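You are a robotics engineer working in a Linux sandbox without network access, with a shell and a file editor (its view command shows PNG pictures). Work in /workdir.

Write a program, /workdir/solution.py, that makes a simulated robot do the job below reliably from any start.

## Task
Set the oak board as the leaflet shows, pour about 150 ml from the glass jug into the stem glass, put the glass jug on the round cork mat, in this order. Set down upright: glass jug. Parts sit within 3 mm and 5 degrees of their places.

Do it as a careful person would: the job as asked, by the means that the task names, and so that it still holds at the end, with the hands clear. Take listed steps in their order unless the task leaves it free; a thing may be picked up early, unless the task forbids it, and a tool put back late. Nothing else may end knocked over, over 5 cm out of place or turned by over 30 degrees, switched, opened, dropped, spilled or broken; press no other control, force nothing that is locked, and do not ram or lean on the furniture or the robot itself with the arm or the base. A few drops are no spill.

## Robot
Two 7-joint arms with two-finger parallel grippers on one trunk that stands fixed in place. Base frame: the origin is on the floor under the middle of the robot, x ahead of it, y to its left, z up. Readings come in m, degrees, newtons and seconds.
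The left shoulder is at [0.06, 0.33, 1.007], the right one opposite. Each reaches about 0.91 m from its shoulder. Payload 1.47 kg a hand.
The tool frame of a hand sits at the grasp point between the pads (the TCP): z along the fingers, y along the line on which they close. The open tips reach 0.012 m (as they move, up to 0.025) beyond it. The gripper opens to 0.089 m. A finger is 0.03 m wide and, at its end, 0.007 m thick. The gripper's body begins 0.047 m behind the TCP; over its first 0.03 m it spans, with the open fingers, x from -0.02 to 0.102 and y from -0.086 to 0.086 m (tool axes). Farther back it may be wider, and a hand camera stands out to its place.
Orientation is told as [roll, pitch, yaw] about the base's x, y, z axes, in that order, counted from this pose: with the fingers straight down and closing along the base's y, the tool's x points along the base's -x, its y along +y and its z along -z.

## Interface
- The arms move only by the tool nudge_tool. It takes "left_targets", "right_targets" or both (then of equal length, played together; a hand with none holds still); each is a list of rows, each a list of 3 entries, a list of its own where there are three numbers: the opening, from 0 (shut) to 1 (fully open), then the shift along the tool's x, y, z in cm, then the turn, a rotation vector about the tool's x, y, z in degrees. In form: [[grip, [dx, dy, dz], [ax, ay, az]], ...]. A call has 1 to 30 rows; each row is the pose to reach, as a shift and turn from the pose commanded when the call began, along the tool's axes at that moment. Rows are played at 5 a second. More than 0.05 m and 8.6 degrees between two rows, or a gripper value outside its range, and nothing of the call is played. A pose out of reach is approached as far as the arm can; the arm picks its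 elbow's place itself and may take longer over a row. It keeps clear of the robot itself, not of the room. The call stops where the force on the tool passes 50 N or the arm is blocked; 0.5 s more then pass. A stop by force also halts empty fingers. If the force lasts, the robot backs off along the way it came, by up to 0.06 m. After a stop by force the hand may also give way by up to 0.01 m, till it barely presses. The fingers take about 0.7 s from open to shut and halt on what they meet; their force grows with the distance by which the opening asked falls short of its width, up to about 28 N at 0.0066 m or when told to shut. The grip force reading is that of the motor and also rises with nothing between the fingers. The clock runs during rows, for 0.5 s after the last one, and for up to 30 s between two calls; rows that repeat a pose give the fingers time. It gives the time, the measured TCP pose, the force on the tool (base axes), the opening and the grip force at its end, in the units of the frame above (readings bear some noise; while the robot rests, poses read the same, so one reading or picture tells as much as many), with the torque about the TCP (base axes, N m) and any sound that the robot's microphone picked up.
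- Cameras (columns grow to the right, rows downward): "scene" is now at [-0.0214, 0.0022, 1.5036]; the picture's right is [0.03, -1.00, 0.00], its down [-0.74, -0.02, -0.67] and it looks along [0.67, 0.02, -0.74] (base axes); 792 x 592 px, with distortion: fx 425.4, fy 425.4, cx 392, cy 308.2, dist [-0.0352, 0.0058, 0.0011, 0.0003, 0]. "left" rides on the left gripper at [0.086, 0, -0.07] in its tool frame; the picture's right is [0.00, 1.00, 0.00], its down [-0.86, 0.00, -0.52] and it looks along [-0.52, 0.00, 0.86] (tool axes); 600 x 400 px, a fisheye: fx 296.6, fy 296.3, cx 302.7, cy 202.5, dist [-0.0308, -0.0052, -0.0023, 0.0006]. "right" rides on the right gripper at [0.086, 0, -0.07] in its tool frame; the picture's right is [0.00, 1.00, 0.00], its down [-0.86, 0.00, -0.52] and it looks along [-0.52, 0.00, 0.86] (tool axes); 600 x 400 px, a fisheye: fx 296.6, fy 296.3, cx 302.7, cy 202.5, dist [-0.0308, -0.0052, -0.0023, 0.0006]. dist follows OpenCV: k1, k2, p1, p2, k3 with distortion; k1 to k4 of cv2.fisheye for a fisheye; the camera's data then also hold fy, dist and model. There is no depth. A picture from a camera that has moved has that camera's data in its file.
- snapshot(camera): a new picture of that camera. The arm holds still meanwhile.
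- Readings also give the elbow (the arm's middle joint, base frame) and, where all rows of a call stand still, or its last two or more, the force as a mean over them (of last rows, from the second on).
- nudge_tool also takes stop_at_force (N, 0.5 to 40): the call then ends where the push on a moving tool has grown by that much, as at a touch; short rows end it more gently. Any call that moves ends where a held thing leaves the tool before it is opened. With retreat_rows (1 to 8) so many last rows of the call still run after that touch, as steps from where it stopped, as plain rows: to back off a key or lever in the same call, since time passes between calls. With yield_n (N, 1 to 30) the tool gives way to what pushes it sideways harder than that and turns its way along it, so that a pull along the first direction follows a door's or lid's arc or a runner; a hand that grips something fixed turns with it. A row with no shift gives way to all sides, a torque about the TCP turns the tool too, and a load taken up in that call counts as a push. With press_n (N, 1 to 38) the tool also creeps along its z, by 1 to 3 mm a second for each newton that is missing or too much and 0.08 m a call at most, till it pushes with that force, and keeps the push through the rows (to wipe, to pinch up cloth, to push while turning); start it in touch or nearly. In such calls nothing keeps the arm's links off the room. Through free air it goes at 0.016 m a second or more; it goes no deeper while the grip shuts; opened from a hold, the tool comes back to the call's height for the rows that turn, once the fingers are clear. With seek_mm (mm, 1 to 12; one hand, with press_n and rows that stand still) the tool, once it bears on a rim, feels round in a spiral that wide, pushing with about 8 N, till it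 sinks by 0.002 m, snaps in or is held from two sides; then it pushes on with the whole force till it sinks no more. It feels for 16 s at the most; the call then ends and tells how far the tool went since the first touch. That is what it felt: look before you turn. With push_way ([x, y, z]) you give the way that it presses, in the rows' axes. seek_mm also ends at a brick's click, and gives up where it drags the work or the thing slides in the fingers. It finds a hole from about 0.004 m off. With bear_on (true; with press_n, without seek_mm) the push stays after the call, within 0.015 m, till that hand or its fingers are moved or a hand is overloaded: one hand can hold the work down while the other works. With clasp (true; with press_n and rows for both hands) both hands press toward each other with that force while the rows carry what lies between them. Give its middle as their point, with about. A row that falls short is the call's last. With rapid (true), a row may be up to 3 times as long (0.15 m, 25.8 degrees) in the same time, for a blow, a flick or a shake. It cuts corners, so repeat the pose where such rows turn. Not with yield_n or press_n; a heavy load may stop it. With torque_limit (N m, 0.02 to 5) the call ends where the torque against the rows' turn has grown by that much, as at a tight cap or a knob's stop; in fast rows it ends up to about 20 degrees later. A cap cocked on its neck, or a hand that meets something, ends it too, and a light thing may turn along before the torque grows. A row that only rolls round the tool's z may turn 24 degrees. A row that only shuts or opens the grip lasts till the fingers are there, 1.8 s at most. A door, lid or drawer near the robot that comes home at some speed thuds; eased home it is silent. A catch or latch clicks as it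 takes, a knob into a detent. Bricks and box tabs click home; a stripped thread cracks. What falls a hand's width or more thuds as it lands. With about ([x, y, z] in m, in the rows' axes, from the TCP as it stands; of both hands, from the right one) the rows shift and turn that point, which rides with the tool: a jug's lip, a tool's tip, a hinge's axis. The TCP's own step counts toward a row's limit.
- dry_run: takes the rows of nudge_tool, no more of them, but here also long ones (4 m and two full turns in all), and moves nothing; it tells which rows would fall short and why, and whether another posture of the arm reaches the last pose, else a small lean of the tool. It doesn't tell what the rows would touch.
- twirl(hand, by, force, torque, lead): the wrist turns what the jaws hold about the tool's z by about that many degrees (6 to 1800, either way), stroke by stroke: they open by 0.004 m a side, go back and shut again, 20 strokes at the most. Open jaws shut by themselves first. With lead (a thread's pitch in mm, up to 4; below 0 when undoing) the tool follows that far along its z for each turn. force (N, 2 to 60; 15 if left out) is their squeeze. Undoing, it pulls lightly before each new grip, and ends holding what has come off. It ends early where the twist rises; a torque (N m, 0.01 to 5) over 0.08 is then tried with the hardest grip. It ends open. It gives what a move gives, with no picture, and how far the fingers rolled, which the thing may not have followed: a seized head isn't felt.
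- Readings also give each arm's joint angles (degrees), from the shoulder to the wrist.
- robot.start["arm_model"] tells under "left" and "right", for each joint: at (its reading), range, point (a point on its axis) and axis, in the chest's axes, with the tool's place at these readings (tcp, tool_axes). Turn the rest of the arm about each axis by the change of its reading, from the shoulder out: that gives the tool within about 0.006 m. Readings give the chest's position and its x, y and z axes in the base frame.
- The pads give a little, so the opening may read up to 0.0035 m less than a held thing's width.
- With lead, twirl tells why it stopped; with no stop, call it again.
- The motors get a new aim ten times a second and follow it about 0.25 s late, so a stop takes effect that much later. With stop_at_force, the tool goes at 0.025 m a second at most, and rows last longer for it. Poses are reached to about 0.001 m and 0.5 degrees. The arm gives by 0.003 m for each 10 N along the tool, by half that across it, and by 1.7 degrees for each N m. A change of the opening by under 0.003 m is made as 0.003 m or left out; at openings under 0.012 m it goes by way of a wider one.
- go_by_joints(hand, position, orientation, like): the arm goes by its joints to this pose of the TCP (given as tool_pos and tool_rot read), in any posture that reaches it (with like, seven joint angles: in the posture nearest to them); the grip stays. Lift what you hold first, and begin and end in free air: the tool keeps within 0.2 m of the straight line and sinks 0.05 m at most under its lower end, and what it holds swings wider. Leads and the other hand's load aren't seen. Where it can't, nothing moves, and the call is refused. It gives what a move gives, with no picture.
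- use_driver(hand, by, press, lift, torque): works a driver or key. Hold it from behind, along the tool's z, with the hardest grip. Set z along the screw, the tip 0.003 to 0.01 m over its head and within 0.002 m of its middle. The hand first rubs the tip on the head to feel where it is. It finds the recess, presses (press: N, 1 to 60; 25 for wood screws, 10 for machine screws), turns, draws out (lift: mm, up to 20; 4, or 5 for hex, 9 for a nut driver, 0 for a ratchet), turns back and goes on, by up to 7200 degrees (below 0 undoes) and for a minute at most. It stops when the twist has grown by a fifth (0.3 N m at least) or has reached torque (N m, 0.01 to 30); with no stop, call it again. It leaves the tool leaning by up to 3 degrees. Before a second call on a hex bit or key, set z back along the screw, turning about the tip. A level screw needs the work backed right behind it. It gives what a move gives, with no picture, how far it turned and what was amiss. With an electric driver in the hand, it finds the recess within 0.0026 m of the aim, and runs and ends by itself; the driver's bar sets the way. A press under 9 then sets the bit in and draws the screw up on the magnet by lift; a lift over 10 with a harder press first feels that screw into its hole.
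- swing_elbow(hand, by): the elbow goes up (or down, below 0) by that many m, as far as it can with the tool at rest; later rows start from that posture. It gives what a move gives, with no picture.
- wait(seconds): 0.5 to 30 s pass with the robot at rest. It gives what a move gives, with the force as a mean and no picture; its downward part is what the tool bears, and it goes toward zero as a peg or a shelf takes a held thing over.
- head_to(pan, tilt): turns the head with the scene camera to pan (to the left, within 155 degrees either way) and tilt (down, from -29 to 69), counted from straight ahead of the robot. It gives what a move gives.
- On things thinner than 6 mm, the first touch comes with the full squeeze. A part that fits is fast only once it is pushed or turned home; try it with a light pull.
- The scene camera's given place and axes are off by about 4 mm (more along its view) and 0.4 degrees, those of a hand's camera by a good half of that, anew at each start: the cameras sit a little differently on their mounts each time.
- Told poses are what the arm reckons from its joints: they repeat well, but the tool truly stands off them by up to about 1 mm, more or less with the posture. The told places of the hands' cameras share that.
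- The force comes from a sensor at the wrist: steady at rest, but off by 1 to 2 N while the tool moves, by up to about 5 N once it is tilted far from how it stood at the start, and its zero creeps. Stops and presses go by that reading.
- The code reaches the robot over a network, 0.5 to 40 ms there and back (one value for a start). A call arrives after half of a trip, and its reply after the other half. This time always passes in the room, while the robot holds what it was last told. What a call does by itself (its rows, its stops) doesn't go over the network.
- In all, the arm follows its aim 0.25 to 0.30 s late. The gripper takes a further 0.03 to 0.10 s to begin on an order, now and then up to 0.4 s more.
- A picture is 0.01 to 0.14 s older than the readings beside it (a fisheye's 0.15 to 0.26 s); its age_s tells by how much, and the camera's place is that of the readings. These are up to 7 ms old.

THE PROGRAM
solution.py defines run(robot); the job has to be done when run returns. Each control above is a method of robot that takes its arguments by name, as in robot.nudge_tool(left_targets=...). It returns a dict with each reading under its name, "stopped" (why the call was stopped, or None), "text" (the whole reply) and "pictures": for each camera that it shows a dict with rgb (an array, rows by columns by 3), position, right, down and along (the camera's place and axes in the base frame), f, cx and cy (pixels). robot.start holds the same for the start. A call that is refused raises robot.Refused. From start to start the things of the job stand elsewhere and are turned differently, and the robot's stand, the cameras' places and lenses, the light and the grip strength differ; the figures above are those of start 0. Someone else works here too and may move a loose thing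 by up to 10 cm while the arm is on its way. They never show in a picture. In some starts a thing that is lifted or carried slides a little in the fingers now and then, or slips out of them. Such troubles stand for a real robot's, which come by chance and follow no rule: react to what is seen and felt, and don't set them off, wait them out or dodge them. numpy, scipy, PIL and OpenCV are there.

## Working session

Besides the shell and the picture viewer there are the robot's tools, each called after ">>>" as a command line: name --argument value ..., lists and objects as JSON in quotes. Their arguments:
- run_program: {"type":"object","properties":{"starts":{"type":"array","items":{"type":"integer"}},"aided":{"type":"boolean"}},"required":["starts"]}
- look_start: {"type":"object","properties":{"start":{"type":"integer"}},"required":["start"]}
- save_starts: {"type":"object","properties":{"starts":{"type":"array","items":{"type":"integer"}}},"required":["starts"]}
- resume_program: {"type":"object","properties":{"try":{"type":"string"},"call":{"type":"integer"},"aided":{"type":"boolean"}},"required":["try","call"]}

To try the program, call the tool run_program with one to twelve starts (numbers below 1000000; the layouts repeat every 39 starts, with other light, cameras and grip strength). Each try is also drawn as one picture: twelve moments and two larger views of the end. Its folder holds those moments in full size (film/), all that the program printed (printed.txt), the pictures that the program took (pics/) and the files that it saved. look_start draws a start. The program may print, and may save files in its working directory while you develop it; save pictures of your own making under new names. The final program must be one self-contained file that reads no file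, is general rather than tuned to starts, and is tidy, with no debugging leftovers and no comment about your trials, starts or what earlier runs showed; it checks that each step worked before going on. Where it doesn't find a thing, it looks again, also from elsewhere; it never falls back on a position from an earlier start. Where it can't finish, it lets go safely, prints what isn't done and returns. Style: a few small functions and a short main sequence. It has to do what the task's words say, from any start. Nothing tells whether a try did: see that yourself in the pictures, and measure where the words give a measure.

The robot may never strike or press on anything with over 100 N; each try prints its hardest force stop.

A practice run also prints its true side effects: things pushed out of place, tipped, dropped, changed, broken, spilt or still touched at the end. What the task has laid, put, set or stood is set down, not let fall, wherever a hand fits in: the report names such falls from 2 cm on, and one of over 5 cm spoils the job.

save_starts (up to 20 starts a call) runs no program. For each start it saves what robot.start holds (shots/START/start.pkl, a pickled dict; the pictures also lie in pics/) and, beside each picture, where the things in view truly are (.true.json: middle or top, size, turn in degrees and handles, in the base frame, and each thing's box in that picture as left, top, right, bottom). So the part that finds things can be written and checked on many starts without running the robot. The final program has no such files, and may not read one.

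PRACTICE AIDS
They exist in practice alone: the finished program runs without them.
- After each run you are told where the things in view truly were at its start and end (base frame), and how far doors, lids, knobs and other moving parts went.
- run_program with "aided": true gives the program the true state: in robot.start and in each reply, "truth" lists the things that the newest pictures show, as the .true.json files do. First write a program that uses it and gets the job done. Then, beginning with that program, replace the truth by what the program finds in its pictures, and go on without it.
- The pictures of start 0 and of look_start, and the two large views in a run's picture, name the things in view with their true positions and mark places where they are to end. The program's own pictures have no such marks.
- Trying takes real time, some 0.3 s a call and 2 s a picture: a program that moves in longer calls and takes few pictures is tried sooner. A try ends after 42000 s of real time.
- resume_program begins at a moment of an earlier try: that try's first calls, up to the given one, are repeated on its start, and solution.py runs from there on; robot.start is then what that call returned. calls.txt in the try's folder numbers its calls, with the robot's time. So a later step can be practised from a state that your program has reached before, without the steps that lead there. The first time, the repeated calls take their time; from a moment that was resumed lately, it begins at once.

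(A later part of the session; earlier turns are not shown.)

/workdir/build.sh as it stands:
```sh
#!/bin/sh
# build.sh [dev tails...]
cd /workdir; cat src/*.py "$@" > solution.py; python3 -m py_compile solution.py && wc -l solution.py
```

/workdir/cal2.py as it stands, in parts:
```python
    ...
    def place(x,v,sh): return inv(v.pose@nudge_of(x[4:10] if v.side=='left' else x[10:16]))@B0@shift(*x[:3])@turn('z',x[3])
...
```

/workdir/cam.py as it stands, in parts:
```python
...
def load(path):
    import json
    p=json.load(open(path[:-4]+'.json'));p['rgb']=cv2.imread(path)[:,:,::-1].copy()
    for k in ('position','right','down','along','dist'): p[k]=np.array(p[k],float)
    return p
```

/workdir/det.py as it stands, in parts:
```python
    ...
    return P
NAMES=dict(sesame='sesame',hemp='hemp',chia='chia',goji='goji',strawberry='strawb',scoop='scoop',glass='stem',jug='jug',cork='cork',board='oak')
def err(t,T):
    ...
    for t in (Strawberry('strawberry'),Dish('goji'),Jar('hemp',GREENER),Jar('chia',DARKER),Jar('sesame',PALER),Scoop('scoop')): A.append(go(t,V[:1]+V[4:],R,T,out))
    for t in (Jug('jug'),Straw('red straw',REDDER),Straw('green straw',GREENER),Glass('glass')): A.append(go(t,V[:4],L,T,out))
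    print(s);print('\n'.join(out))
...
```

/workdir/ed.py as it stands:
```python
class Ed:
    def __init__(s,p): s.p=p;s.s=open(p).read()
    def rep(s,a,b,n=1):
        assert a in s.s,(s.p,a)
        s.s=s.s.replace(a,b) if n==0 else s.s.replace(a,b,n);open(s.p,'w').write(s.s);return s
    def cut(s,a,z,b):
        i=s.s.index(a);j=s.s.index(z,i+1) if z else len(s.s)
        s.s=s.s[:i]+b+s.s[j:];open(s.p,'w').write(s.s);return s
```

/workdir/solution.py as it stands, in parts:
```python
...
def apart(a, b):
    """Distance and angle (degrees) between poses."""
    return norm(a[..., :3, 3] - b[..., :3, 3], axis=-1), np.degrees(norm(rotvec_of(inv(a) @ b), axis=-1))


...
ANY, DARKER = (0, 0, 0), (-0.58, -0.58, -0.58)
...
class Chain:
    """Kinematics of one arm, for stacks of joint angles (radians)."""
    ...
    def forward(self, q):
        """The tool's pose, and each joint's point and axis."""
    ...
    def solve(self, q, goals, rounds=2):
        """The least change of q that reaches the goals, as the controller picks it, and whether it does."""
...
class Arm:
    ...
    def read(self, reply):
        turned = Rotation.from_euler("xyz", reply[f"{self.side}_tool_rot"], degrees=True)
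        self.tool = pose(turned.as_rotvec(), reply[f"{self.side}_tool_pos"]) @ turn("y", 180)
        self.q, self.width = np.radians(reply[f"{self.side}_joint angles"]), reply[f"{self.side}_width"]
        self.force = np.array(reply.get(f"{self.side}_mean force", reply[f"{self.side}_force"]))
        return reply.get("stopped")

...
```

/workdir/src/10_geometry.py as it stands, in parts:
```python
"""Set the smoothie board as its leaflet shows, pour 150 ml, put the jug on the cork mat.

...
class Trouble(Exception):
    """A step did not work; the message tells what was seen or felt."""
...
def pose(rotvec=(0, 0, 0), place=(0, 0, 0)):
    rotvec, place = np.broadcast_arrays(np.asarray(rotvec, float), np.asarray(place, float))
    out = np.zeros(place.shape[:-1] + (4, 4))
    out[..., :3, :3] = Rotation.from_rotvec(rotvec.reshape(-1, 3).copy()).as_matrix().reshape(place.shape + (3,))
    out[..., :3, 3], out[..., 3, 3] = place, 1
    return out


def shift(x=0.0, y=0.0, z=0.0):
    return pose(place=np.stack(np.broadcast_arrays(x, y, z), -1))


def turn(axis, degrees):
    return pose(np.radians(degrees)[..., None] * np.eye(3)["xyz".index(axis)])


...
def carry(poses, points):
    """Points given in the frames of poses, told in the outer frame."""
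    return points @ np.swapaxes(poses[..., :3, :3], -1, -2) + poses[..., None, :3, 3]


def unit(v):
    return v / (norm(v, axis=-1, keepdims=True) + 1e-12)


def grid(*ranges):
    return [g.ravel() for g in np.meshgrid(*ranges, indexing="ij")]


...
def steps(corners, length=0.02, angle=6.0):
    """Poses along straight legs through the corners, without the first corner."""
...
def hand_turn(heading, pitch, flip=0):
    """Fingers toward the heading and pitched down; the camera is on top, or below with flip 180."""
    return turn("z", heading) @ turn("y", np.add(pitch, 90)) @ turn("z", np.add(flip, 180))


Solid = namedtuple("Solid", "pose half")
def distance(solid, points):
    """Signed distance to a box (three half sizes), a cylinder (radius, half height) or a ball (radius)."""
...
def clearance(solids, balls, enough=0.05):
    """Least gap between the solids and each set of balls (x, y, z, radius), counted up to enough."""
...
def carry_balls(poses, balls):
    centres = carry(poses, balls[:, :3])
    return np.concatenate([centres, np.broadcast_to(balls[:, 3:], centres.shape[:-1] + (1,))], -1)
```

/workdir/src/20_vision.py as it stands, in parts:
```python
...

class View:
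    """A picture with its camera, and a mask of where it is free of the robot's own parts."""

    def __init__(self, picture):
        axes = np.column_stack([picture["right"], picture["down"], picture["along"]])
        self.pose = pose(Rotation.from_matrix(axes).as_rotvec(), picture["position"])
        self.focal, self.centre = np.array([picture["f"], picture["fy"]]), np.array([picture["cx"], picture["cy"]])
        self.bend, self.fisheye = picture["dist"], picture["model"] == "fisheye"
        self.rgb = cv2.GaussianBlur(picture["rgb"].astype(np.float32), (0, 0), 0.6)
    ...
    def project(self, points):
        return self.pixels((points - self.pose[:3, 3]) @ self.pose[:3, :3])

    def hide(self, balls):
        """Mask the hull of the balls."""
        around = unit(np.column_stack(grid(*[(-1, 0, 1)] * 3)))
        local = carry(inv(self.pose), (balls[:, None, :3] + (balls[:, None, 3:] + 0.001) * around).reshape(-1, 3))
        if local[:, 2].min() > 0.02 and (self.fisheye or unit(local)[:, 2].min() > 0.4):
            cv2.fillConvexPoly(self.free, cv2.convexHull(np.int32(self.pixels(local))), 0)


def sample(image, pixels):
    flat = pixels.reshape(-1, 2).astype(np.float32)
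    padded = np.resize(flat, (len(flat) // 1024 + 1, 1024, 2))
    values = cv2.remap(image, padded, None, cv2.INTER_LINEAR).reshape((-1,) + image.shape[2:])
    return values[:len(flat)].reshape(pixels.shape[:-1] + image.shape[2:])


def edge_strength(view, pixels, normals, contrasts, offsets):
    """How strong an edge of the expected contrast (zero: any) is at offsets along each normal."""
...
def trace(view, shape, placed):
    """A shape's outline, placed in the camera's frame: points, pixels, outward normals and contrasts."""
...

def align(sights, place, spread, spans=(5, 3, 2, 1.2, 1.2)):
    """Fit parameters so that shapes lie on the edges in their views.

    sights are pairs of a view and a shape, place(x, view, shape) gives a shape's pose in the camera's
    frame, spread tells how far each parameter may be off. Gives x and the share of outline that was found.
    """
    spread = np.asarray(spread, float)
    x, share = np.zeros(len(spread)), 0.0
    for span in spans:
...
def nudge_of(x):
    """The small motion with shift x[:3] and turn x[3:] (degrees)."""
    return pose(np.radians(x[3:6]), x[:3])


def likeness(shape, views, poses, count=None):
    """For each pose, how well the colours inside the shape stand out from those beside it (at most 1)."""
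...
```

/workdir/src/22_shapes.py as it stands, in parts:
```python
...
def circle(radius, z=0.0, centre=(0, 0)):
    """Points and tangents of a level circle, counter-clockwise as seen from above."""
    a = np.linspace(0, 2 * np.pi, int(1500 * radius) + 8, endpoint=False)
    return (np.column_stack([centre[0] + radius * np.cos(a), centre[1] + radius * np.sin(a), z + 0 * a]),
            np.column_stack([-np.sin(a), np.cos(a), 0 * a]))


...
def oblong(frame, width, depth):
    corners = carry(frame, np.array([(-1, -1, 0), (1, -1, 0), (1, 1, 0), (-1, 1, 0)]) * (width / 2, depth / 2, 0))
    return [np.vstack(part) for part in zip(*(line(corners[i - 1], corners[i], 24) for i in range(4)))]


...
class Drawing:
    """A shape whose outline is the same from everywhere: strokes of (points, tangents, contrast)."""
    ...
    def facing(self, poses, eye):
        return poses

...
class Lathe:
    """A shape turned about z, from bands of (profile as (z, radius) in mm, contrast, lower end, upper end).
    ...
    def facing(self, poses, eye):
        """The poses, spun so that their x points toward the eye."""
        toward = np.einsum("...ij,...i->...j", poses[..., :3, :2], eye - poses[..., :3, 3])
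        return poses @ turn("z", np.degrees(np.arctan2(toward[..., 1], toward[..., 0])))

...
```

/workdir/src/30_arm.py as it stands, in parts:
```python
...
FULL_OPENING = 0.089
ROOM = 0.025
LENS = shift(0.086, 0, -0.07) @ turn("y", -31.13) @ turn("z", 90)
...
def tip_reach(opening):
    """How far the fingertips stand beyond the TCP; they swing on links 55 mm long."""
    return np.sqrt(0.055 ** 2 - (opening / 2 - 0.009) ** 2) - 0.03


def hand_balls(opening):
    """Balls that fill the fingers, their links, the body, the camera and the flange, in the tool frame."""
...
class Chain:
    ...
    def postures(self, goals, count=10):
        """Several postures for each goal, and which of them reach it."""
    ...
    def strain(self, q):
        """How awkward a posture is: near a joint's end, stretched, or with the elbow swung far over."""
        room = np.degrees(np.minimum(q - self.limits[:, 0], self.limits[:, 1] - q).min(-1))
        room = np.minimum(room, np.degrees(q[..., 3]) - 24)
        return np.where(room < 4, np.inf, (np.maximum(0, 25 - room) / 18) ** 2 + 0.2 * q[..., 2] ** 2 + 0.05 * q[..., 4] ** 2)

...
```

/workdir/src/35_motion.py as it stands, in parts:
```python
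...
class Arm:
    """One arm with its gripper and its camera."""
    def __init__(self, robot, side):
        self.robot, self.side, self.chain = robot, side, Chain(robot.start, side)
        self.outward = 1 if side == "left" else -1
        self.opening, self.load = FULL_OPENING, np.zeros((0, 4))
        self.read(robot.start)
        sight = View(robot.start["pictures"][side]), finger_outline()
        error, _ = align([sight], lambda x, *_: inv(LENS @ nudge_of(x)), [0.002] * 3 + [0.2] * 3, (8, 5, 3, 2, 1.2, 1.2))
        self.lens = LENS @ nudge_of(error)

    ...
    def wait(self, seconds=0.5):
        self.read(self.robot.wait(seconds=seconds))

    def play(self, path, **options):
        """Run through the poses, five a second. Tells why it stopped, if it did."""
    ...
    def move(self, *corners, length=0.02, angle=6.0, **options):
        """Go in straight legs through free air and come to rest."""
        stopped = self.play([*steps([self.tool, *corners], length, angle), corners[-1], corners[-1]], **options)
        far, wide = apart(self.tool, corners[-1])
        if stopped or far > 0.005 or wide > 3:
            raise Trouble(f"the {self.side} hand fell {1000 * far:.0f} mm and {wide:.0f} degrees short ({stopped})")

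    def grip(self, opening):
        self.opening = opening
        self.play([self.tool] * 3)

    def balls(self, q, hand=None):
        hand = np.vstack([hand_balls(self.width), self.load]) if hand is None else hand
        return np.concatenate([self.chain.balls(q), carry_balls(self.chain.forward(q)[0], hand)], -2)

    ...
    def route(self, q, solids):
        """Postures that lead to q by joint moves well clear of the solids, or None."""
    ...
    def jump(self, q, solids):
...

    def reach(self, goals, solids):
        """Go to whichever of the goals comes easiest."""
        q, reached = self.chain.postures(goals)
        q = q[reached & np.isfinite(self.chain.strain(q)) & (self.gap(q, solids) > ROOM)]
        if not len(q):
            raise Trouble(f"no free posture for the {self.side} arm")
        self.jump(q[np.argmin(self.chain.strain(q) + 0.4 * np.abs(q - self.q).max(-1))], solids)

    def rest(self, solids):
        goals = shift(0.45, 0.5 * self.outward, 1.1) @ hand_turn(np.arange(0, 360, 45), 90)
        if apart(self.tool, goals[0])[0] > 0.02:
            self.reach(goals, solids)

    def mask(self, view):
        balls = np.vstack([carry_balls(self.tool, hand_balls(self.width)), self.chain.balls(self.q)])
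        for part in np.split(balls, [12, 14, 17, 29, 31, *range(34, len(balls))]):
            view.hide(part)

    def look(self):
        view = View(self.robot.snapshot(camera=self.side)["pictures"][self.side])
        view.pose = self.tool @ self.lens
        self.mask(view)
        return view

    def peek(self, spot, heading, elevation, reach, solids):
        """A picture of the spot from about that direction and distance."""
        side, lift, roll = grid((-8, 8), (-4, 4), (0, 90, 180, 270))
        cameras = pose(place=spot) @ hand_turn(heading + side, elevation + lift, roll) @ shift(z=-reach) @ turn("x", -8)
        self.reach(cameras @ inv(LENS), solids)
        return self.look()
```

```bash
cd /workdir
cat >> src/20_vision.py <<'E'


def sharpness(shape, views, placed):
    """How much edge lies right under the outline of a shape."""
    strength = np.concatenate([edge_strength(view, *trace(view, shape, inv(view.pose) @ placed)[1:], np.zeros(1)) for view in views])
    return np.sum(strength / (strength + shape.faint)) / (len(strength) + 5)
E
cat > src/25_things.py <<'E'


# ---------------------------------------------------------------- the things of the job

TABLE, BOARD_TOP, HOLE_DEPTH = 0.74, 0.024, 0.017
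HOLES = {"sesame jar": (0, 40, 41), "hemp jar": (62, 40, 41), "chia jar": (124, 40, 41), "goji dish": (112, -34, 55),
         "strawberry": (50, -38, 33.5), "scoop": (-4, -38, 13), "glass": (-100, 0, 69.75),
         "red straw": (-44, 56, 8.9), "green straw": (-44, -56, 8.9)}  # x, y and width in mm, as on the leaflet
Grips = namedtuple("Grips", "width tools")


def grips(width, heights, pitches, inset, aside=0.0):
    """Tool poses in a thing's frame: its axis, at those heights, lies inset behind the fingertips."""
    height, pitch, flip = grid(heights, pitches, (0, 180))
    return Grips(width, shift(z=height) @ hand_turn(0, pitch) @ shift(aside, 0, inset - tip_reach(width)) @ turn("z", flip))


def drum(radius, bottom, top):
    return Solid(shift(z=(bottom + top) / 2), (radius, (top - bottom) / 2))


def slab(width, depth, height):
    return Solid(shift(z=height / 2), (width / 2, depth / 2, height / 2))


class Thing:
    """Something on the table. Its frame is at its foot, with z along its axis.

    rests: the ways it can lie, as (tilt, height of its middle, number of headings to try).
    leeway: how far a guess of its pose may be off (m and degrees). props: where along it small stands hold it up.
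    """
    leeway, props = (0.004, 0.004, 0.004, 6, 6, 0.01), ()

    def __init__(self, name):
        self.name, self.pose = name, None

    def solids(self):
        return [] if self.pose is None else [Solid(self.pose @ part.pose, part.half) for part in self.body]

    def balls(self):
        radius = max(part.half[0] for part in self.body)
        return np.array([(0, 0, z, 1.1 * radius) for z in np.linspace(0.7 * radius, self.height - 0.7 * radius, 9)])

    def middle(self, poses):
        return (poses @ shift(z=self.height / 2))[..., :3, 3]

    def nudged(self, poses, x):
        return poses @ shift(z=self.height / 2) @ nudge_of(x) @ shift(z=-self.height / 2)

    def fit(self, views, guess, spans=(5, 3, 2, 1.2, 1.2)):
        """The pose near the guess whose outline lies on the edges, and the share of the outline that does."""
        x, share = align([(view, self.shape) for view in views],
                         lambda x, view, _: inv(view.pose) @ self.nudged(guess, x), self.leeway, spans)
        return self.nudged(guess, x), share

    def score(self, views, poses):
        return likeness(self.shape, views, poses)

    def search(self, views, spots):
        """The best fit among all ways to rest on the spots."""
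        ways = np.concatenate([shift(z=middle) @ turn("z", np.arange(count) * 360 / count) @ turn("y", tilt)
                               for tilt, middle, count in self.rests]) @ shift(z=-self.height / 2)
        poses = (pose(place=spots)[:, None] @ ways).reshape(-1, 4, 4)
        for count, keep in ((4, 20000), (12, 3000), (None, 300)):
            poses = poses[np.argsort(-likeness(self.shape, views, poses, count))[:keep]]
        marks = np.hstack([self.middle(poses), 0.02 * poses[:, :3, 2], 0.02 * poses[:, :3, 0]])
        poses = poses[~np.tril(norm(marks - marks[:, None], axis=-1) < 0.025, -1).any(1)][:10]
        dice = np.random.default_rng(0)
        for size in (0.9, 0.7, 0.5, 0.4, 0.3):
            tries = self.nudged(poses, dice.normal(0, self.leeway, (30, 1, 6)) * np.linspace(0, size, 30)[:, None, None])
            tries[..., 2, 3] += (self.middle(poses) - self.middle(tries))[..., 2]
            poses = tries[likeness(self.shape, views, tries).argmax(0), np.arange(len(poses))]
        fits = [self.fit(views, guess) for guess in poses[np.argsort(-self.score(views, poses))[:4]]]
        return max(fits, key=lambda fit: self.score(views, fit[0]) * fit[1])

    def study(self, views):
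        """Take from close views what the round outline doesn't tell."""


class Flat(Thing):
    leeway = (0.005, 0.005, 0.0005, 0.1, 0.1, 2)


class Board(Flat):
    height, rests, body = BOARD_TOP, [(0, BOARD_TOP / 2, 60)], [slab(0.32, 0.16, BOARD_TOP)]
    rims = [(*circle(width / 2000, BOARD_TOP, (x / 1000, y / 1000)), DARKER) for x, y, width in HOLES.values()]
    shape, holes = Drawing([(*oblong(shift(z=BOARD_TOP), 0.32, 0.16), (3, 0, -6))] * 2 + rims), Drawing(rims)

    def seat(self, part):
        """Where the part ends; its x points to the board's front edge."""
        x, y, _ = np.divide(HOLES[part.name], 1000)
        return self.pose @ shift(x, y, BOARD_TOP - HOLE_DEPTH) @ turn("z", -90)


class GreyMat(Flat):
    height, rests, body = 0.008, [(0, 0.004, 31)], [slab(0.24, 0.26, 0.008)]
    shape = Drawing([(*oblong(shift(z=0.006), 0.24, 0.26), GREYER)])


class CorkMat(Flat):
    height, rests, body = 0.008, [(0, 0.004, 1)], [drum(0.055, 0, 0.008)]
    shape = Drawing([(*circle(0.055, 0.006), WARMER)], faint=0.03)


class Leaflet(Thing):
    leeway, sheet = Flat.leeway, shift(z=0.003) @ turn("x", 60.5) @ shift(y=0.15)
    height, rests, shape = 0, [(0, 0, 60)], Drawing([(*oblong(sheet, 0.42, 0.3), PALER)])
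    body = [Solid(sheet, (0.22, 0.16, 0.01)), Solid(shift(0, 0.12, 0.06), (0.21, 0.06, 0.06))]


class Jar(Thing):
    height, rests, body = 0.0845, [(0, 0.042, 1), (90, 0.02, 18)], [drum(0.02, 0, 0.0845)]
    holds = [grips(0.04, (0.05, 0.062), range(-45, 91, 15), 0.007)]
    labels = {"sesame jar": (PALER, (0.05, 0.2, 0.38)), "hemp jar": (GREENER, (-0.4, -0.03, -0.05)),
              "chia jar": (DARKER, (-0.68, -0.48, -0.16))}  # contrast to the background, log colour over the cork's

    def __init__(self, name):
        super().__init__(name)
        self.shape = Lathe([([(29, 20.2), (57, 20.2)], self.labels[name][0], LINE, LINE),
                            ([(68, 16.6), (84.5, 17.7)], WARMER, LINE, CAP), ([(11, 16.6), (27, 16.6)], ANY, LINE, OPEN)])

    def score(self, views, poses):
        """Nothing counts where the label is more like another jar's."""
        points, tint, seen = self.shape.probes[0], 0.0, 1e-6
        for view in views:
            pixels = view.project(carry(self.shape.facing(poses, view.pose[:3, 3]), points))
            colours, free = sample(view.soft, pixels), sample(view.free, pixels).mean(-1, keepdims=True) > 0.8
            label, cork = (np.median(colours[..., part, :], -2) for part in (points[:, 2] < 0.06, points[:, 2] > 0.06))
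            tint, seen = tint + free * (label - cork), seen + free
        off = (tint / seen)[..., None, :] - [colour for _, colour in self.labels.values()]
        nearest = norm(off - 0.65 * off.mean(-1, keepdims=True), axis=-1).argmin(-1)
        return super().score(views, poses) * (nearest == list(self.labels).index(self.name))


class Dish(Thing):
    height, rests, body = 0.044, [(0, 0.022, 1), (14, 0.023, 6)], [drum(0.027, 0, 0.044)]
    holds = [grips(0.054, (0.031, 0.038), range(45, 91, 15), 0.008)]
    shape = Lathe([([(4, 23.6), (39, 23.6)], 1.5 * REDDER, LINE, OPEN), ([(0, 27), (44, 27)], ANY, CAP, CAP)], 0.05)


class Strawberry(Thing):
    height, rests, body = 0.027, [(0, 0.0135, 1), (35, 0.015, 6), (120, 0.012, 8)], [drum(0.0145, 0, 0.027)]
    holds = [grips(0.029, (0.008, 0.01), range(-45, 91, 15), 0.005, 0.008)]
    shape = Lathe([([(0, 11.5), (2.3, 13.7), (4, 14.3), (7, 14.5), (12, 13.6), (15.5, 12.1), (19, 10), (22, 7.6),
                     (25, 4.9), (27, 0.5)], REDDER / 2.2, CAP, OPEN)])


class Scoop(Thing):
    """The half-open bowl faces along its x."""
    height, rests, body = 0.092, [(95, 0.013, 30)], [drum(0.006, 0, 0.058), drum(0.01, 0.058, 0.092)]
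    holds, props = [grips(0.012, (0.032, 0.036, 0.04), range(15, 66, 10), 0.006, -0.009)], (0.015, 0.05)
    shape = Lathe([([(0, 6), (57, 6), (64, 10), (92, 10)], (2, 0.5, -1.5), CAP, OPEN)])


class Glass(Thing):
    height, rests = 0.17, [(0, 0.085, 1)]
    body = [drum(0.035, 0, 0.004), drum(0.0045, 0, 0.072), drum(0.027, 0.072, 0.085), drum(0.0345, 0.085, 0.17)]
    holds = [grips(0.009, (0.042, 0.05), (15, 25, 35), 0.012), grips(0.069, (0.125,), range(30, 91, 15), 0.01)]
    bowl = np.array([(75.6, 14.6), (79, 21), (88, 28.5), (98, 32.4), (110, 34.3), (122, 34.7), (134, 34.4), (146, 33.4), (170, 31.5)])
    shape = Lathe([(bowl, GLASSY, OPEN, OPEN), ([(12, 4.5), (68, 4.5)], GLASSY, OPEN, OPEN),
                   ([(1.3, 34.4), (2, 34.4)], ANY, RIM, OPEN)], 0.02)


class Straw(Thing):
    height, rests, body = 0.19, [(90, 0.01, 25)], [drum(0.004, 0, 0.19)]
    holds, props = [grips(0.008, (0.07, 0.095, 0.12), range(10, 61, 10), 0.0065, -0.009)], (0.042, 0.148)
    leeway = (0.003, 0.003, 0.004, 2, 2, 0.01)

    def __init__(self, name, colour):
        super().__init__(name)
        borders = np.r_[0, (11.4 + 15.2 * np.arange(12)[:, None] + (-2.65, 2.65)).ravel(), 190]
        self.shape = Lathe([([(a, 4), (b, 4)], colour, LINE, LINE) for a, b in borders.reshape(-1, 2)])

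    def fit(self, views, guess, spans=(5, 3, 2, 1.2, 1.2)):
        """The stripes repeat, so a fit is also slid along itself."""
        slid = super().fit(views, guess, spans)[0] @ shift(z=np.arange(-40, 41) / 1000)
        return super().fit(views, slid[np.argmax(self.score(views, slid))], (2, 1.2, 1.2))


class Jug(Thing):
    """The spout points along its x."""
    height, rests = 0.12, [(0, 0.06, 1)]
    body = [drum(0.036, 0, 0.12), Solid(shift(-0.055, 0, 0.062), (0.021, 0.007, 0.044)), Solid(shift(0.038, 0, 0.112), (0.01,))]
    holds = [grips(0.073, (0.085, 0.097), range(30, 91, 15), 0.01)]
    shape = Lathe([([(5, 31), (60, 32.6)], 1.5 * REDDER, LINE, OPEN), ([(85, 36.7), (118, 37.9)], GLASSY, OPEN, OPEN)], 0.03)
E
cat > src/40_table.py <<'E'


# ---------------------------------------------------------------- keeping track of the table

class Table:
    """The robot's picture of what stands where."""

    def __init__(self, robot):
        self.robot, self.arms = robot, [Arm(robot, "left"), Arm(robot, "right")]
        self.board, self.leaflet, self.cork = Board("board"), Leaflet("leaflet"), CorkMat("cork mat")
        self.mats, self.glass, self.jug = [GreyMat("left mat"), GreyMat("right mat")], Glass("glass"), Jug("jug")
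        self.parts = [Jar("sesame jar"), Jar("hemp jar"), Jar("chia jar"), Dish("goji dish"), Strawberry("strawberry"),
                      Scoop("scoop"), self.glass, Straw("red straw", REDDER), Straw("green straw", GREENER)]
        self.flats, self.loose = [*self.mats, self.cork, self.board], [self.jug, *self.parts]
        self.props, self.head_error = [], np.eye(4)

    def other(self, arm):
        return self.arms[arm is self.arms[0]]

    def nearest(self, place):
        return self.arms[int(place[1] < 0)]

    def floor(self):
        return [Solid(shift(1.2, 0, TABLE - 0.2), (1, 1, 0.2)), *self.props, *(s for flat in self.flats for s in flat.solids())]

    def uprights(self, *without):
        without += tuple(arm.held for arm in self.arms)
        return [solid for thing in (self.leaflet, *self.loose) if thing not in without for solid in thing.solids()]

    def solids(self, arm):
        """All that an arm has to keep clear of; as long as the tall things aren't found, all the room they may take."""
        unknown = [solid for thing, solid in ((self.glass, Solid(shift(0.8, 0, TABLE), (0.55, 1, 0.18))),
                                              (self.leaflet, Solid(shift(1, 0, TABLE), (0.38, 0.4, 0.28)))) if thing.pose is None]
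        return self.floor() + self.uprights() + self.other(arm).solids() + unknown

    def spots(self, centre, radius, thing, step=0.008):
        """Points on whatever is the ground round the centre, where nothing else stands."""
        across = np.arange(-radius, radius, step)
        spots = np.column_stack(grid(centre[0] + across, centre[1] + across, TABLE))
        spots = spots[(spots[:, 0] > 0.22) & (spots[:, 0] < 1)]
        if thing in self.loose:
            for flat in self.flats:
                spots[clearance(flat.solids(), np.insert(spots, 3, 0.001, 1)[:, None]) < 0, 2] = TABLE + flat.height
            spots = spots[clearance(self.uprights(thing), np.insert(spots + (0, 0, 0.015), 3, 0.004, 1)[:, None]) > 0]
            spots = spots[distance(Solid(self.leaflet.pose @ shift(y=0.2), (0.21, 0.2, 0.1)), spots) > 0.02]
        return spots

    def find(self, thing, views, centre, radius):
        placed, share = thing.search(views, self.spots(centre, radius, thing, 0.008 if thing in self.loose else 0.012))
        found = share > 0.25 and thing.score(views, placed) > 0.35
        if found:
            thing.pose = placed
        return found

    def rest(self):
        for arm in self.arms:
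            arm.rest(self.solids(arm))

    def overview(self):
        self.rest()
        view = View(self.robot.snapshot(camera="scene")["pictures"]["scene"])
        view.pose = view.pose @ self.head_error
        for arm in self.arms:
            arm.mask(view)
        return view

    def look_round(self, spot, reach, elevation, count, arm=None):
        """Pictures of a spot from several sides."""
        arm, views = arm or self.nearest(spot), []
        self.other(arm).rest(self.solids(self.other(arm)))
        for _ in range(count):
            views.append(arm.peek(spot, reach, elevation, self.solids(arm), views))
        return views

    def survey(self):
        """Find everything: the board from the head, then each side of it from the hands."""
        self.robot.head_to(pan=0, tilt=52)
        above = self.overview()
        if not self.find(self.board, [above], (0.65, 0), 0.3):
            raise Trouble("the board is not in sight")
        centre = self.board.pose[:3, 3]
        sides = [centre + (-0.09, 0.35 * arm.outward, 0.03) for arm in self.arms]
        close = [self.look_round(side, 0.37, 58, 3) for side in sides]
        self.board.pose, _ = self.board.fit(close[0] + close[1], self.board.pose, WIDE)
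        error, _ = align([(above, self.board.shape)], lambda x, *_: inv(above.pose @ nudge_of(x)) @ self.board.pose,
                         [0.004] * 3 + [0.4] * 3, WIDE)
        above.pose, self.head_error = above.pose @ nudge_of(error), self.head_error @ nudge_of(error)
        for mat, views, side in zip(self.mats, close, sides):
            self.find(mat, views, side, 0.2)
        self.find(self.leaflet, [above] + close[0] + close[1], centre + (0.15, 0, 0), 0.17)
        self.find(self.cork, [above] + close[0] + close[1], centre - (0.2, 0, 0), 0.25)
        for thing in self.loose:
            side = int(not isinstance(thing, (Jug, Glass, Straw)))
            if self.find(thing, [above] + close[side], sides[side], 0.33):
                thing.study(close[side])
                heading = np.degrees(np.arctan2(thing.pose[1, 2], thing.pose[0, 2]))
                self.props += [Solid(shift(*(thing.pose @ shift(z=z))[:2, 3], TABLE + 0.01) @ turn("z", heading),
                                     (0.005, 0.011, 0.01)) for z in thing.props]

    def follow(self, thing, views):
        """Correct a thing's pose from new views, also if it has been moved. Tells whether they show it."""
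        placed, share = thing.fit(views, thing.pose, WIDE)
        if share > 0.35 and thing.score(views, placed) > 0.3:
            thing.pose = placed
            return True
        return self.find(thing, views, thing.middle(thing.pose), 0.14)

    def inspect(self, thing):
        """Look closely at a thing."""
        views = self.look_round(thing.middle(thing.pose), 0.15 + thing.height / 2, 40, 2)
        if not self.follow(thing, views):
            raise Trouble(f"the {thing.name} is not where it was")
        thing.study(views)
E
cat > src/50_plan.py <<'E'


# ---------------------------------------------------------------- choosing grips and ways

SPINS = turn("z", np.arange(0, 360, 15))
SLACK, BACK, RISE, LIFT = 0.012, shift(z=-0.06), shift(z=0.07), shift(z=0.12)
Plan = namedtuple("Plan", "cost arm width grasp posture")


def way_in(grasps):
    """From above, along the fingers to the grasps, then straight up. Setting down goes the other way."""
    return np.concatenate([[RISE @ grasps @ BACK], steps([RISE @ grasps @ BACK, grasps @ BACK, grasps, LIFT @ grasps], 0.031)])


def appraise(table, arm, thing, width, paths):
    """What each path costs (infinite if the arm can't follow it freely), and the posture to begin it in."""
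    floor, uprights = table.floor(), table.uprights(thing)
    hand = np.vstack([hand_balls(width + SLACK), hand_balls(width)[[0, 2, 17, 19]]])
    hand[:, 3] += 0.005 * (hand[:, 3] > 0.02)
    cost, starts, live = np.zeros(paths.shape[1]), np.zeros((paths.shape[1], 7)), np.arange(paths.shape[1])
    for step in np.argsort(paths[:, 0, 2, 3]):
        balls = carry_balls(paths[step, live], hand)
        gap = np.where(clearance(floor, balls, 0.002) > 0.001, clearance(uprights, balls), 0)
        cost[live] = np.maximum(cost[live], (0.03 if step in (0, len(paths) - 1) else 0.012) / np.maximum(gap, 1e-6))
        live = live[gap > 0.003]
    out = np.full(len(cost), np.inf)
    if len(live):
        q, reached = arm.chain.postures(paths[0, live], 3)
        starts[live] = q[np.arange(len(q)), np.argmin(np.where(reached, arm.chain.strain(q), np.inf), 1)]
        trail, good = arm.chain.follow(starts[live], paths[:, live])
        good &= arm.gap(trail[::2], floor + uprights, hand[-7:-4]).min(0) > 0.02
        out[live] = np.where(good, cost[live] + arm.chain.strain(trail).max(0), np.inf)
    return out, starts


def setting_down(table, arm, thing, width, tools):
    """Cost and first posture for setting the thing down with the tool at each of these poses."""
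    flat = tools.reshape(-1, 4, 4)
    _, first, back = np.unique(np.round(flat * 2000).astype(int), axis=0, return_index=True, return_inverse=True)
    cost, starts = appraise(table, arm, thing, width, way_in(flat[first])[::-1])
    return cost[back].reshape(tools.shape[:-2]), starts[back].reshape(tools.shape[:-2] + (7,))


def grasps_of(thing, hold):
    """The grips from all sides, one of them the top side, without those where the hand meets the thing itself."""
    grasps = (turn("z", np.degrees(np.arctan2(*-thing.pose[2, 1::-1]))) @ SPINS[:, None] @ hold.tools).reshape(-1, 4, 4)
    free = clearance(thing.body, carry_balls(grasps, hand_balls(hold.width))) > -0.001
    for back in (0, 0.015, 0.03):
        free &= clearance(thing.body, carry_balls(grasps @ shift(z=-back), hand_balls(hold.width + SLACK))) > 0.002
    return grasps[free]


def plan_pick(table, thing, afterwards):
    """The best way to take the thing. afterwards(arm, width, grasps) is what it then costs to do the rest."""
    best = Plan(np.inf, *[None] * 4)
    near = table.nearest(thing.pose[:3, 3])
    for arm in (near, table.other(near)):
        for hold in thing.holds:
            if best.cost < 3:
                return best
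            grasps = grasps_of(thing, hold)
            cost, starts = appraise(table, arm, thing, hold.width, way_in(thing.pose @ grasps))
            able = np.flatnonzero(np.isfinite(cost))
            if len(able):
                cost[able] += afterwards(arm, hold.width, grasps[able])
                i = np.argmin(cost)
                best = min(best, Plan(cost[i], arm, hold.width, grasps[i], starts[i]), key=lambda plan: plan.cost)
    return best


def plan_move(table, thing, goals, extra=0.0):
    """The best way to take the thing so that it can be set down at one of the goals."""
    return plan_pick(table, thing, lambda arm, width, grasps: np.min(
        setting_down(table, arm, thing, width, goals @ grasps[:, None])[0] + extra, 1))
E
python3 - <<'E'
from ed import Ed
e=Ed('src/20_vision.py')
e.rep("return pose(np.radians(x[3:6]), x[:3])","return pose(np.radians(x[..., 3:6]), x[..., :3])")
e.rep("class View:","NARROW, WIDE = (5, 3, 2, 1.2, 1.2), (10, 7, 5, 3, 2, 1.2, 1.2)  # pixels searched round an outline, round by round\n\n\nclass View:")
e.rep("spans=(5, 3, 2, 1.2, 1.2)","spans=NARROW")
Ed('src/25_things.py').rep("spans=(5, 3, 2, 1.2, 1.2)","spans=NARROW",0)
e=Ed('src/35_motion.py')
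e.rep("(8, 5, 3, 2, 1.2, 1.2)","WIDE")
e.rep("self.opening, self.load = FULL_OPENING, np.zeros((0, 4))","self.opening, self.held, self.hold = FULL_OPENING, None, None")
e.rep("    def balls(self, q, hand=None):",'''    def load(self):
        return carry_balls(self.hold, self.held.balls()) if self.held else np.zeros((0, 4))

    def balls(self, q, hand=None):''').rep("self.load])","self.load()])",0)
e.cut("    def reach(","    def rest(",'''    def reach(self, goals, solids, cost=0.0):
        """Go to whichever of the goals comes easiest."""
        q, reached = self.chain.postures(goals, 4)
        cost = np.reshape(cost, (-1, 1)) + self.chain.strain(q) + 0.4 * np.abs(q - self.q).max(-1)
        cost[~reached | (self.gap(q, solids) < ROOM + 0.005)] = np.inf
        for i in np.argsort(cost, None)[:12:3]:
            if np.isfinite(cost.flat[i]) and self.route(q.reshape(-1, 7)[i], solids):
                return self.jump(q.reshape(-1, 7)[i], solids)
        raise Trouble(f"no free posture for the {self.side} arm")

''')
e.cut("    def peek(",None,'''    def peek(self, spot, reach, elevation, solids, earlier=()):
        """A picture of the spot from about that distance and elevation, with little in the way,
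        and across the lines of the earlier views."""
        heading, higher, further, roll = grid(np.arange(-120, 121, 15), (0, 12, 24), (1, 1.35), (0, 90, 180, 270))
        cameras = pose(place=spot) @ hand_turn(heading, elevation + higher, roll) @ shift(z=-reach * further)
        sights = cameras[:, :3, 2]
        lines = np.insert(spot - sights[:, None] * np.arange(0.02, 0.2, 0.015)[:, None], 3, 0.02, 2)
        hidden = clearance([solid for solid in solids if distance(solid, spot) > 0 and solid.pose[2, 3] > TABLE + 0.015], lines) < 0
        alike = sum(np.abs(sights @ unit(spot - view.pose[:3, 3])) ** 3 for view in earlier)
        self.reach(cameras @ turn("x", -6) @ inv(LENS), solids, higher / 20 + 2 * further + 2 * hidden + 4 * alike)
        return self.look()
''')
E
cat > devlog.py <<'E'


# ---- dev logging tail
import pickle as _pk, time as _tm, traceback as _tb
np.set_printoptions(precision=2,suppress=True,linewidth=200)
_LOG=dict(views=[],fits=[]);_ST=dict(n=0,t=0)
def log(*a):
    with open('log.txt','a') as f: print('[%d %.0f]'%(_ST['n'],_ST['t']),*a,file=f)
class _Proxy:
    def __init__(s,r): s._r=r;s.start=r.start;s.Refused=r.Refused
    def __getattr__(s,n):
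        f=getattr(s._r,n)
        def g(**k):
            _ST['n']+=1
            try: r=f(**k)
            except s.Refused as e: log('REFUSED',n,e);raise
            _ST['t']=r.get('time',_ST['t']);_ST['last']=r
            if 'truth' in r and n=='snapshot': _ST['truth']=r['truth']
            if n!='snapshot':
                rest=[l for l in r['text'].split('\n') if l.split(':')[0] not in r]
                if r.get('stopped') or len(k)>1 and n=='nudge_tool' or 'sound' in r['text'] or 'reach' in r['text']: log(' ',n,{a:b for a,b in k.items() if 'targets' not in a and n=='nudge_tool'},r.get('stopped'),'|',' '.join(rest)[:400],r.get('sound',''))
            return r
        return g
_vi=View.__init__
def _vinit(s,p): _vi(s,p);s.n=_ST['n']
View.__init__=_vinit
_al=align
def align(sights,place,spread,spans=NARROW):
    x,share=_al(sights,place,spread,spans)
    _ST['fit']=[(v.n,v.pose,trace(v,s,place(x,v,s))[1:3]) for v,s in sights],share
    return x,share
def keep(name,views,shape,P):
    _LOG['fits'].append((_ST['n'],name,P,[(v.n,v.pose,np.float32(trace(v,shape,inv(v.pose)@P)[1:3])) for v in views]))
def tilt(P): return np.degrees(np.arccos(np.clip(P[2,2],-1,1)))
_KEY={'glass':'stem glass','goji dish':'goji','board':'oak','left mat':'grey','right mat':'grey','red straw':'red paper','green straw':'green paper'}
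def terr(t,P):
    x=[x for x in _ST.get('truth',[]) if _KEY.get(t.name,t.name.split()[0]) in x['name']];m=t.middle(P)
    if not x: return 'at %s tilt %.1f'%(np.round(m*1000,1),tilt(P))
    x=min(x,key=lambda x:norm(m-x.get('centre',x.get('top'))))
    return 'err %s tilt %.1f/%.0f'%(np.round(1000*(m-x.get('centre',x.get('top'))),1),tilt(P),x.get('tilt',0))
def _wrap(name):
    f=getattr(Table,name)
    def g(s,thing,views,*a):
        t0=_tm.process_time();ok=f(s,thing,views,*a)
        if thing.pose is None: log(name,thing.name,'NOT FOUND');return ok
        keep(thing.name,views,thing.shape,thing.pose)
        log(name,thing.name,bool(ok),'score %.2f share %.2f'%(thing.score(views,thing.pose),Thing.fit(thing,views,thing.pose,(1.2,))[1]),terr(thing,thing.pose),'%.1fs'%(_tm.process_time()-t0));return ok
    setattr(Table,name,g)
_wrap('find');_wrap('follow')
_pp=plan_pick
def plan_pick(table,thing,afterwards):
    t0=_tm.process_time();p=_pp(table,thing,afterwards)
    log('plan',thing.name,'cost %.2f'%p.cost,*([p.arm.side,p.width,'pitch %.0f'%np.degrees(np.arcsin(np.clip(-p.grasp[2,2],-1,1))),'camup %.1f'%p.grasp[2,0],'z %.3f'%p.grasp[2,3],np.round(np.degrees(p.posture))] if p.arm else []),'%.1fs'%(_tm.process_time()-t0));return p
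_run=run
def run(robot):
    try: _run(_Proxy(robot))
    except Exception: log(_tb.format_exc());raise
    finally: _pk.dump(_LOG,open('log.pkl','wb'))
E
cat > exp1.py <<'E'


def pick(table, thing, plan, squeeze=0):
    arm = plan.arm
    table.other(arm).rest(table.solids(table.other(arm)))
    arm.grip(plan.width + SLACK)
    arm.jump(plan.posture, table.solids(arm))
    arm.move(thing.pose @ plan.grasp @ BACK)
    view = arm.look()
    P, sh = thing.fit([view], thing.pose); keep(thing.name,[view],thing.shape,P)
    log('pre', sh, 1000*(inv(arm.tool)@P-inv(arm.tool)@thing.pose)[:3,3], terr(thing,P))
    arm.move(thing.pose @ plan.grasp, length=0.005, stop_at_force=5)
    log('at grasp', 1000*(inv(thing.pose@plan.grasp)@arm.tool)[:3,3], arm.force)
    if squeeze:
        for w in squeeze:
            arm.grip(w); log('grip', w, arm.width, _ST['last'][arm.side+'_finger_force'], arm.force)
    else:
        arm.grip(0); log('grip', arm.width, _ST['last'][arm.side+'_finger_force'], arm.force)
    arm.held, arm.hold = thing, inv(arm.tool) @ thing.pose
    arm.move(LIFT @ arm.tool); log('lifted', arm.width, arm.force)

def refit(arm, view):
    thing=arm.held
    x,sh=align([(view,thing.shape)],lambda x,*_: inv(arm.lens)@nudge_of(x)@arm.hold,[0.001,0.001,0.001,0.5,1.5,0.5],WIDE)
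    arm.hold=nudge_of(x)@arm.hold;keep(thing.name,[view],thing.shape,arm.tool@arm.hold)
    log('hold',1000*x[:3],x[3:],'%.2f'%sh,terr(thing,arm.tool@arm.hold))

def insert(table, arm, thing, width):
    board=table.board
    cost, starts = setting_down(table, arm, thing, width, board.seat(thing) @ shift(z=0.016*(thing.name=='strawberry')) @ SPINS @ inv(arm.hold))
    i = np.argmin(cost); log('place cost', cost[i])
    arm.jump(starts[i], table.solids(arm))
    goal=lambda z: shift(z=HOLE_DEPTH+z) @ board.seat(thing) @ SPINS[i] @ inv(arm.hold)
    for z in (0.04,0.008):
        arm.move(goal(z)); view=arm.look(); refit(arm,view)
        view.hide(carry_balls(arm.tool,arm.load()))
        x,sh=align([(view,board.holes)],lambda x,*_: inv(view.pose)@board.pose@nudge_of(x),[0.002,0.002,0.0005,0.05,0.05,0.5])
        board.pose=board.pose@nudge_of(x);keep('board',[view],board.holes,board.pose);log('board',1000*x[:3],x[3:],'%.2f'%sh)
    arm.move(goal(0.003)); f0=arm.force; log('hover off',1000*(arm.tool-goal(0.003))[:3,3],f0)
    depth=lambda: 1000*(goal(0)-arm.tool)[2,3]
    st=arm.play([*steps([arm.tool,goal(-0.003)],0.001),*steps([goal(-0.003),goal(-0.024)],0.002)],stop_at_force=3)
    arm.wait();log('down',depth(),arm.force-f0,arm.width)
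    if depth()<4 and thing.name!='strawberry':
        arm.play([arm.tool]*3,press_n=6,seek_mm=4,push_way=list(-arm.tool[2,:3]))
        arm.wait();log('seek',depth(),1000*(arm.tool-goal(0))[:2,3],arm.force-f0,arm.width)
    refit(arm,arm.look())
    arm.grip(width+0.01);thing.pose=board.seat(thing);arm.held=None
    arm.move(arm.tool@BACK,length=0.008);view=arm.look();P,sh=thing.fit([view],thing.pose);keep(thing.name,[view],thing.shape,P)
    log('after',sh,terr(thing,P),terr(thing,thing.pose))
    arm.move(RISE@arm.tool);arm.grip(FULL_OPENING)

def run(robot):
    table = Table(robot)
    table.survey()
    for thing in table.parts:
        table.inspect(thing)
        goals=table.board.seat(thing) @ shift(z=0.016*(thing.name=='strawberry')) @ SPINS
        plan = plan_move(table, thing, goals)
        if isinstance(thing,Straw) and plan.cost>3:
            thing.pose=thing.pose@shift(z=.19)@turn('x',180);plan = plan_move(table, thing, goals)
        if not plan.arm: continue
        pick(table, thing, plan, (0.033,0.030,0.027) if thing.name=='strawberry' else 0)
        insert(table, plan.arm, thing, plan.width)
    table.rest()
E
./build.sh exp1.py devlog.py
```

```text
1059 solution.py
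```

>>> run_program --starts '[1]' --aided true

```text
start 1: the program crashed; ended at 0 s after 0 calls; force stops 0; side effects: none; picture: runs/009_start1/film.png
truly, at the start (base frame, m): oak board middle [0.782, -0.016, 0.752], turned -98.0 degrees; stem glass middle [0.588, 0.409, 0.833], turned 98.0 degrees; jar of sesame seeds middle [0.643, -0.469, 0.79], turned -151.0 degrees; jar of hemp seeds middle [0.727, -0.281, 0.79], turned 57.0 degrees; jar of chia seeds middle [0.557, -0.456, 0.79], turned -143.0 degrees; covered dish of goji berries middle [0.724, -0.362, 0.77], turned -54.0 degrees; garnish strawberry middle [0.632, -0.365, 0.761], turned 155.0 degrees; wooden seed scoop middle [0.564, -0.336, 0.762], turned 85.0 degrees; red paper straw middle [0.755, 0.372, 0.759], turned -172.0 degrees; green paper straw middle [0.716, 0.367, 0.759], turned -172.0 degrees; glass jug middle [0.606, 0.276, 0.808], turned -172.0 degrees; round cork mat top [0.585, 0.0, 0.748], turned -98.0 degrees
truly, at the end (base frame, m): oak board middle [0.782, -0.016, 0.752], turned -98.0 degrees; stem glass middle [0.588, 0.409, 0.833], turned 98.0 degrees; jar of sesame seeds middle [0.643, -0.469, 0.79], turned -151.0 degrees; jar of hemp seeds middle [0.727, -0.281, 0.79], turned 57.0 degrees; jar of chia seeds middle [0.557, -0.456, 0.79], turned -143.0 degrees; covered dish of goji berries middle [0.724, -0.362, 0.77], turned -54.0 degrees; garnish strawberry middle [0.632, -0.365, 0.761], turned 155.0 degrees; wooden seed scoop middle [0.564, -0.336, 0.762], turned 85.0 degrees; red paper straw middle [0.755, 0.372, 0.759], turned -172.0 degrees; green paper straw middle [0.716, 0.367, 0.759], turned -172.0 degrees; glass jug middle [0.606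, 0.276, 0.808], turned -172.0 degrees; round cork mat top [0.585, 0.0, 0.748], turned -98.0 degrees
Traceback (most recent call last):
  File "solution.py", line 434, in <module>
    class Jar(Thing):
  File "solution.py", line 436, in Jar
    holds = [grips(0.04, (0.05, 0.062), range(-45, 91, 15), 0.007)]
             ~~~~~^^^^^^^^^^^^^^^^^^^^^^^^^^^^^^^^^^^^^^^^^^^^^^^^
  File "solution.py", line 338, in grips
    return Grips(width, shift(z=height) @ hand_turn(0, pitch) @ shift(aside, 0, inset - tip_reach(width)) @ turn("z", flip))
                                                                                        ^^^^^^^^^
NameError: name 'tip_reach' is not defined
```

```bash
cd /workdir && mv src/25_things.py src/38_things.py && sed -i 's/python3 -m py_compile solution.py/python3 solution.py/' build.sh && cat > fake.py <<'E'
"""kinematic stand-in for the robot: catches code errors and tests the planner (perception is stubbed with the truth)"""
import pickle,json,sys,os,time
def truth_of(s):
    T={}
    for c in ('scene','left','right'):
        for x in json.load(open(f'/workdir/shots/{s}/pics/000_{c}.true.json'))['things']: T[x['name']]=x
    return T
class Fake:
    class Refused(Exception): pass
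    def __init__(s,n):
        s.start=pickle.load(open(f'/workdir/shots/{n}/start.pkl','rb'));s.t=0;s.pics=0
        s.ch={k:Chain(s.start,k) for k in ('left','right')};s.q={k:np.radians(s.start[k+'_joint angles']) for k in s.ch};s.w={k:.089 for k in s.ch}
    def reply(s):
        r=dict(time=s.t,stopped=None,text='',pictures=s.start['pictures'])
        for k,c in s.ch.items():
            T=c.forward(s.q[k])[0]
            r.update({k+'_tool_pos':T[:3,3],k+'_tool_rot':Rotation.from_matrix((T@turn('y',180))[:3,:3]).as_euler('xyz',degrees=True),k+'_joint angles':np.degrees(s.q[k]),k+'_width':s.w[k],k+'_force':[0,0,0],k+'_finger_force':0})
        return r
    def wait(s,seconds): s.t+=seconds;return s.reply()
    def head_to(s,**k): return s.reply()
    def snapshot(s,camera): s.pics+=1;return s.reply()
    def go_by_joints(s,hand,position,orientation,like): s.t+=1+np.abs(np.radians(like)-s.q[hand]).max();s.q[hand]=np.radians(like);return s.reply()
    def nudge_tool(s,left_targets=None,right_targets=None,**o):
        k,rows=('left',left_targets) if left_targets else ('right',right_targets);c=s.ch[k];T=c.forward(s.q[k])[0];last=T
        assert len(rows)<=30
        for g,d,a in rows:
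            G=T@pose(np.radians(a),np.array(d)/100);far,wide=apart(last,G);assert far<=.05 and wide<=8.6 and 0<=g<=1;last=G
            s.q[k]=c.solve(s.q[k],G,4)[0];s.w[k]=max(g*.089,s.block(k,G)) if hasattr(s,'block') else g*.089
        s.t+=.5+.2*len(rows);return s.reply()
def true_pose(t,T,n):
    key={'glass':'stem glass','board':'oak','red straw':'red paper','green straw':'green paper'}.get(t.name,t.name.split()[0])
    b=T['oak board']['centre']
    if t.name=='leaflet': return shift(b[0]+.115,b[1]-.03,.74)@turn('z',-90)
    if t.name=='left mat': g=T['stem glass'];return shift(*g['centre'][:2],.74)@turn('z',g['yaw'])@shift(-.06,-.06)
    if t.name=='right mat': g=T['wooden seed scoop'];return shift(*g['centre'][:2],.74)@turn('z',g['yaw'])@shift(-.028,-.09)
    x=[x for k,x in T.items() if key in k][0]
    if 'top' in x: return shift(*x['top'][:2],.74)
    if t.name=='jug': return shift(*x['centre'][:2],.748)@turn('z',x['yaw']-90)@shift(.018)
    if x['tilt']<3: return shift(*x['centre'][:2],x['foot_top_z'][0])@turn('z',x['yaw'])
    if t.name=='scoop': return shift(*x['centre'])@turn('z',x['yaw']-180)@turn('y',95)@turn('z',-90)@shift(z=-.046)
    return shift(*x['centre'])@turn('z',x['yaw']+SIGN)@turn('y',x['tilt'])@shift(z=-t.height/2)
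SIGN=-90
def stub(n):
    T=truth_of(n);G=globals()
    G['align']=lambda sights,place,spread,spans=0:(np.zeros(len(spread)),0.9)
    Thing.search=lambda t,v,sp:(true_pose(t,T,n) if t.pose is None else t.pose,0.9)
    for c in (Thing,Straw,Jar,Jug,Scoop,Strawberry): c.fit=lambda t,v,g,spans=0:(g,0.9);c.score=lambda t,v,p:0.9;c.study=lambda t,v:None
E
cat > t.py <<'E'
exec(compile(open('solution.py').read(),'solution.py','exec'));exec(open('fake.py').read())
os.makedirs('/tmp/f',exist_ok=True);os.chdir('/tmp/f');open('log.txt','w')
stub(1);r=Fake(1);t0=time.time()
try: run(r)
finally: print(r.t,r.pics,time.time()-t0);os.system('grep -E "plan|place" log.txt')
E
./build.sh exp1.py devlog.py && python3 t.py
```

```text
1059 solution.py
[36 35] plan sesame jar cost 1.22 right 0.04 pitch 60 camup 0.5 z 0.065 [  1.  44.  -2.  60. -24.  92. 123.] 0.6s
[44 50] place cost 0.6051296549313775
[68 77] plan hemp jar cost 1.27 right 0.04 pitch 45 camup 0.7 z 0.074 [ -21.   50.   12.   59.   35.   83. -108.] 0.6s
[76 91] place cost 0.6381325435685938
[98 114] plan chia jar cost 1.26 right 0.04 pitch 45 camup 0.7 z 0.074 [  9.  40.  -5.  71. -29. 101. 135.] 0.6s
[106 128] place cost 0.6396505346127547
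[129 155] plan goji dish cost 1.22 right 0.054 pitch 60 camup 0.5 z 0.050 [  6.  17.  -8. 116.  -5.  18.  12.] 0.4s
[138 169] place cost 0.6116756708450349
[159 192] plan strawberry cost 2.09 right 0.029 pitch 75 camup -0.3 z 0.031 [-1. 39. -3. 69. -0. 86. -8.] 0.4s
[169 206] place cost 1.4851565530139148
[191 232] plan scoop cost 1.28 right 0.012 pitch 55 camup -0.6 z 0.050 [ -28.   40.    0.   89.   47.   94. -122.] 0.2s
[199 246] place cost 0.6421507577703021
[224 274] plan glass cost 1.35 left 0.069 pitch 30 camup -0.9 z 0.129 [-49.  49.  28.  62.  29. 106.  59.] 0.3s
[232 287] place cost 0.6843180495051702
[255 311] plan red straw cost inf 0.3s
[255 311] plan red straw cost inf 0.3s
[262 317] plan green straw cost 1.43 left 0.008 pitch 10 camup 1.0 z 0.114 [-7. 41. -3. 69. 13. 71. 84.] 0.3s
[270 329] place cost 0.6386247365961073
352.370816817674 65 21.850349187850952
```

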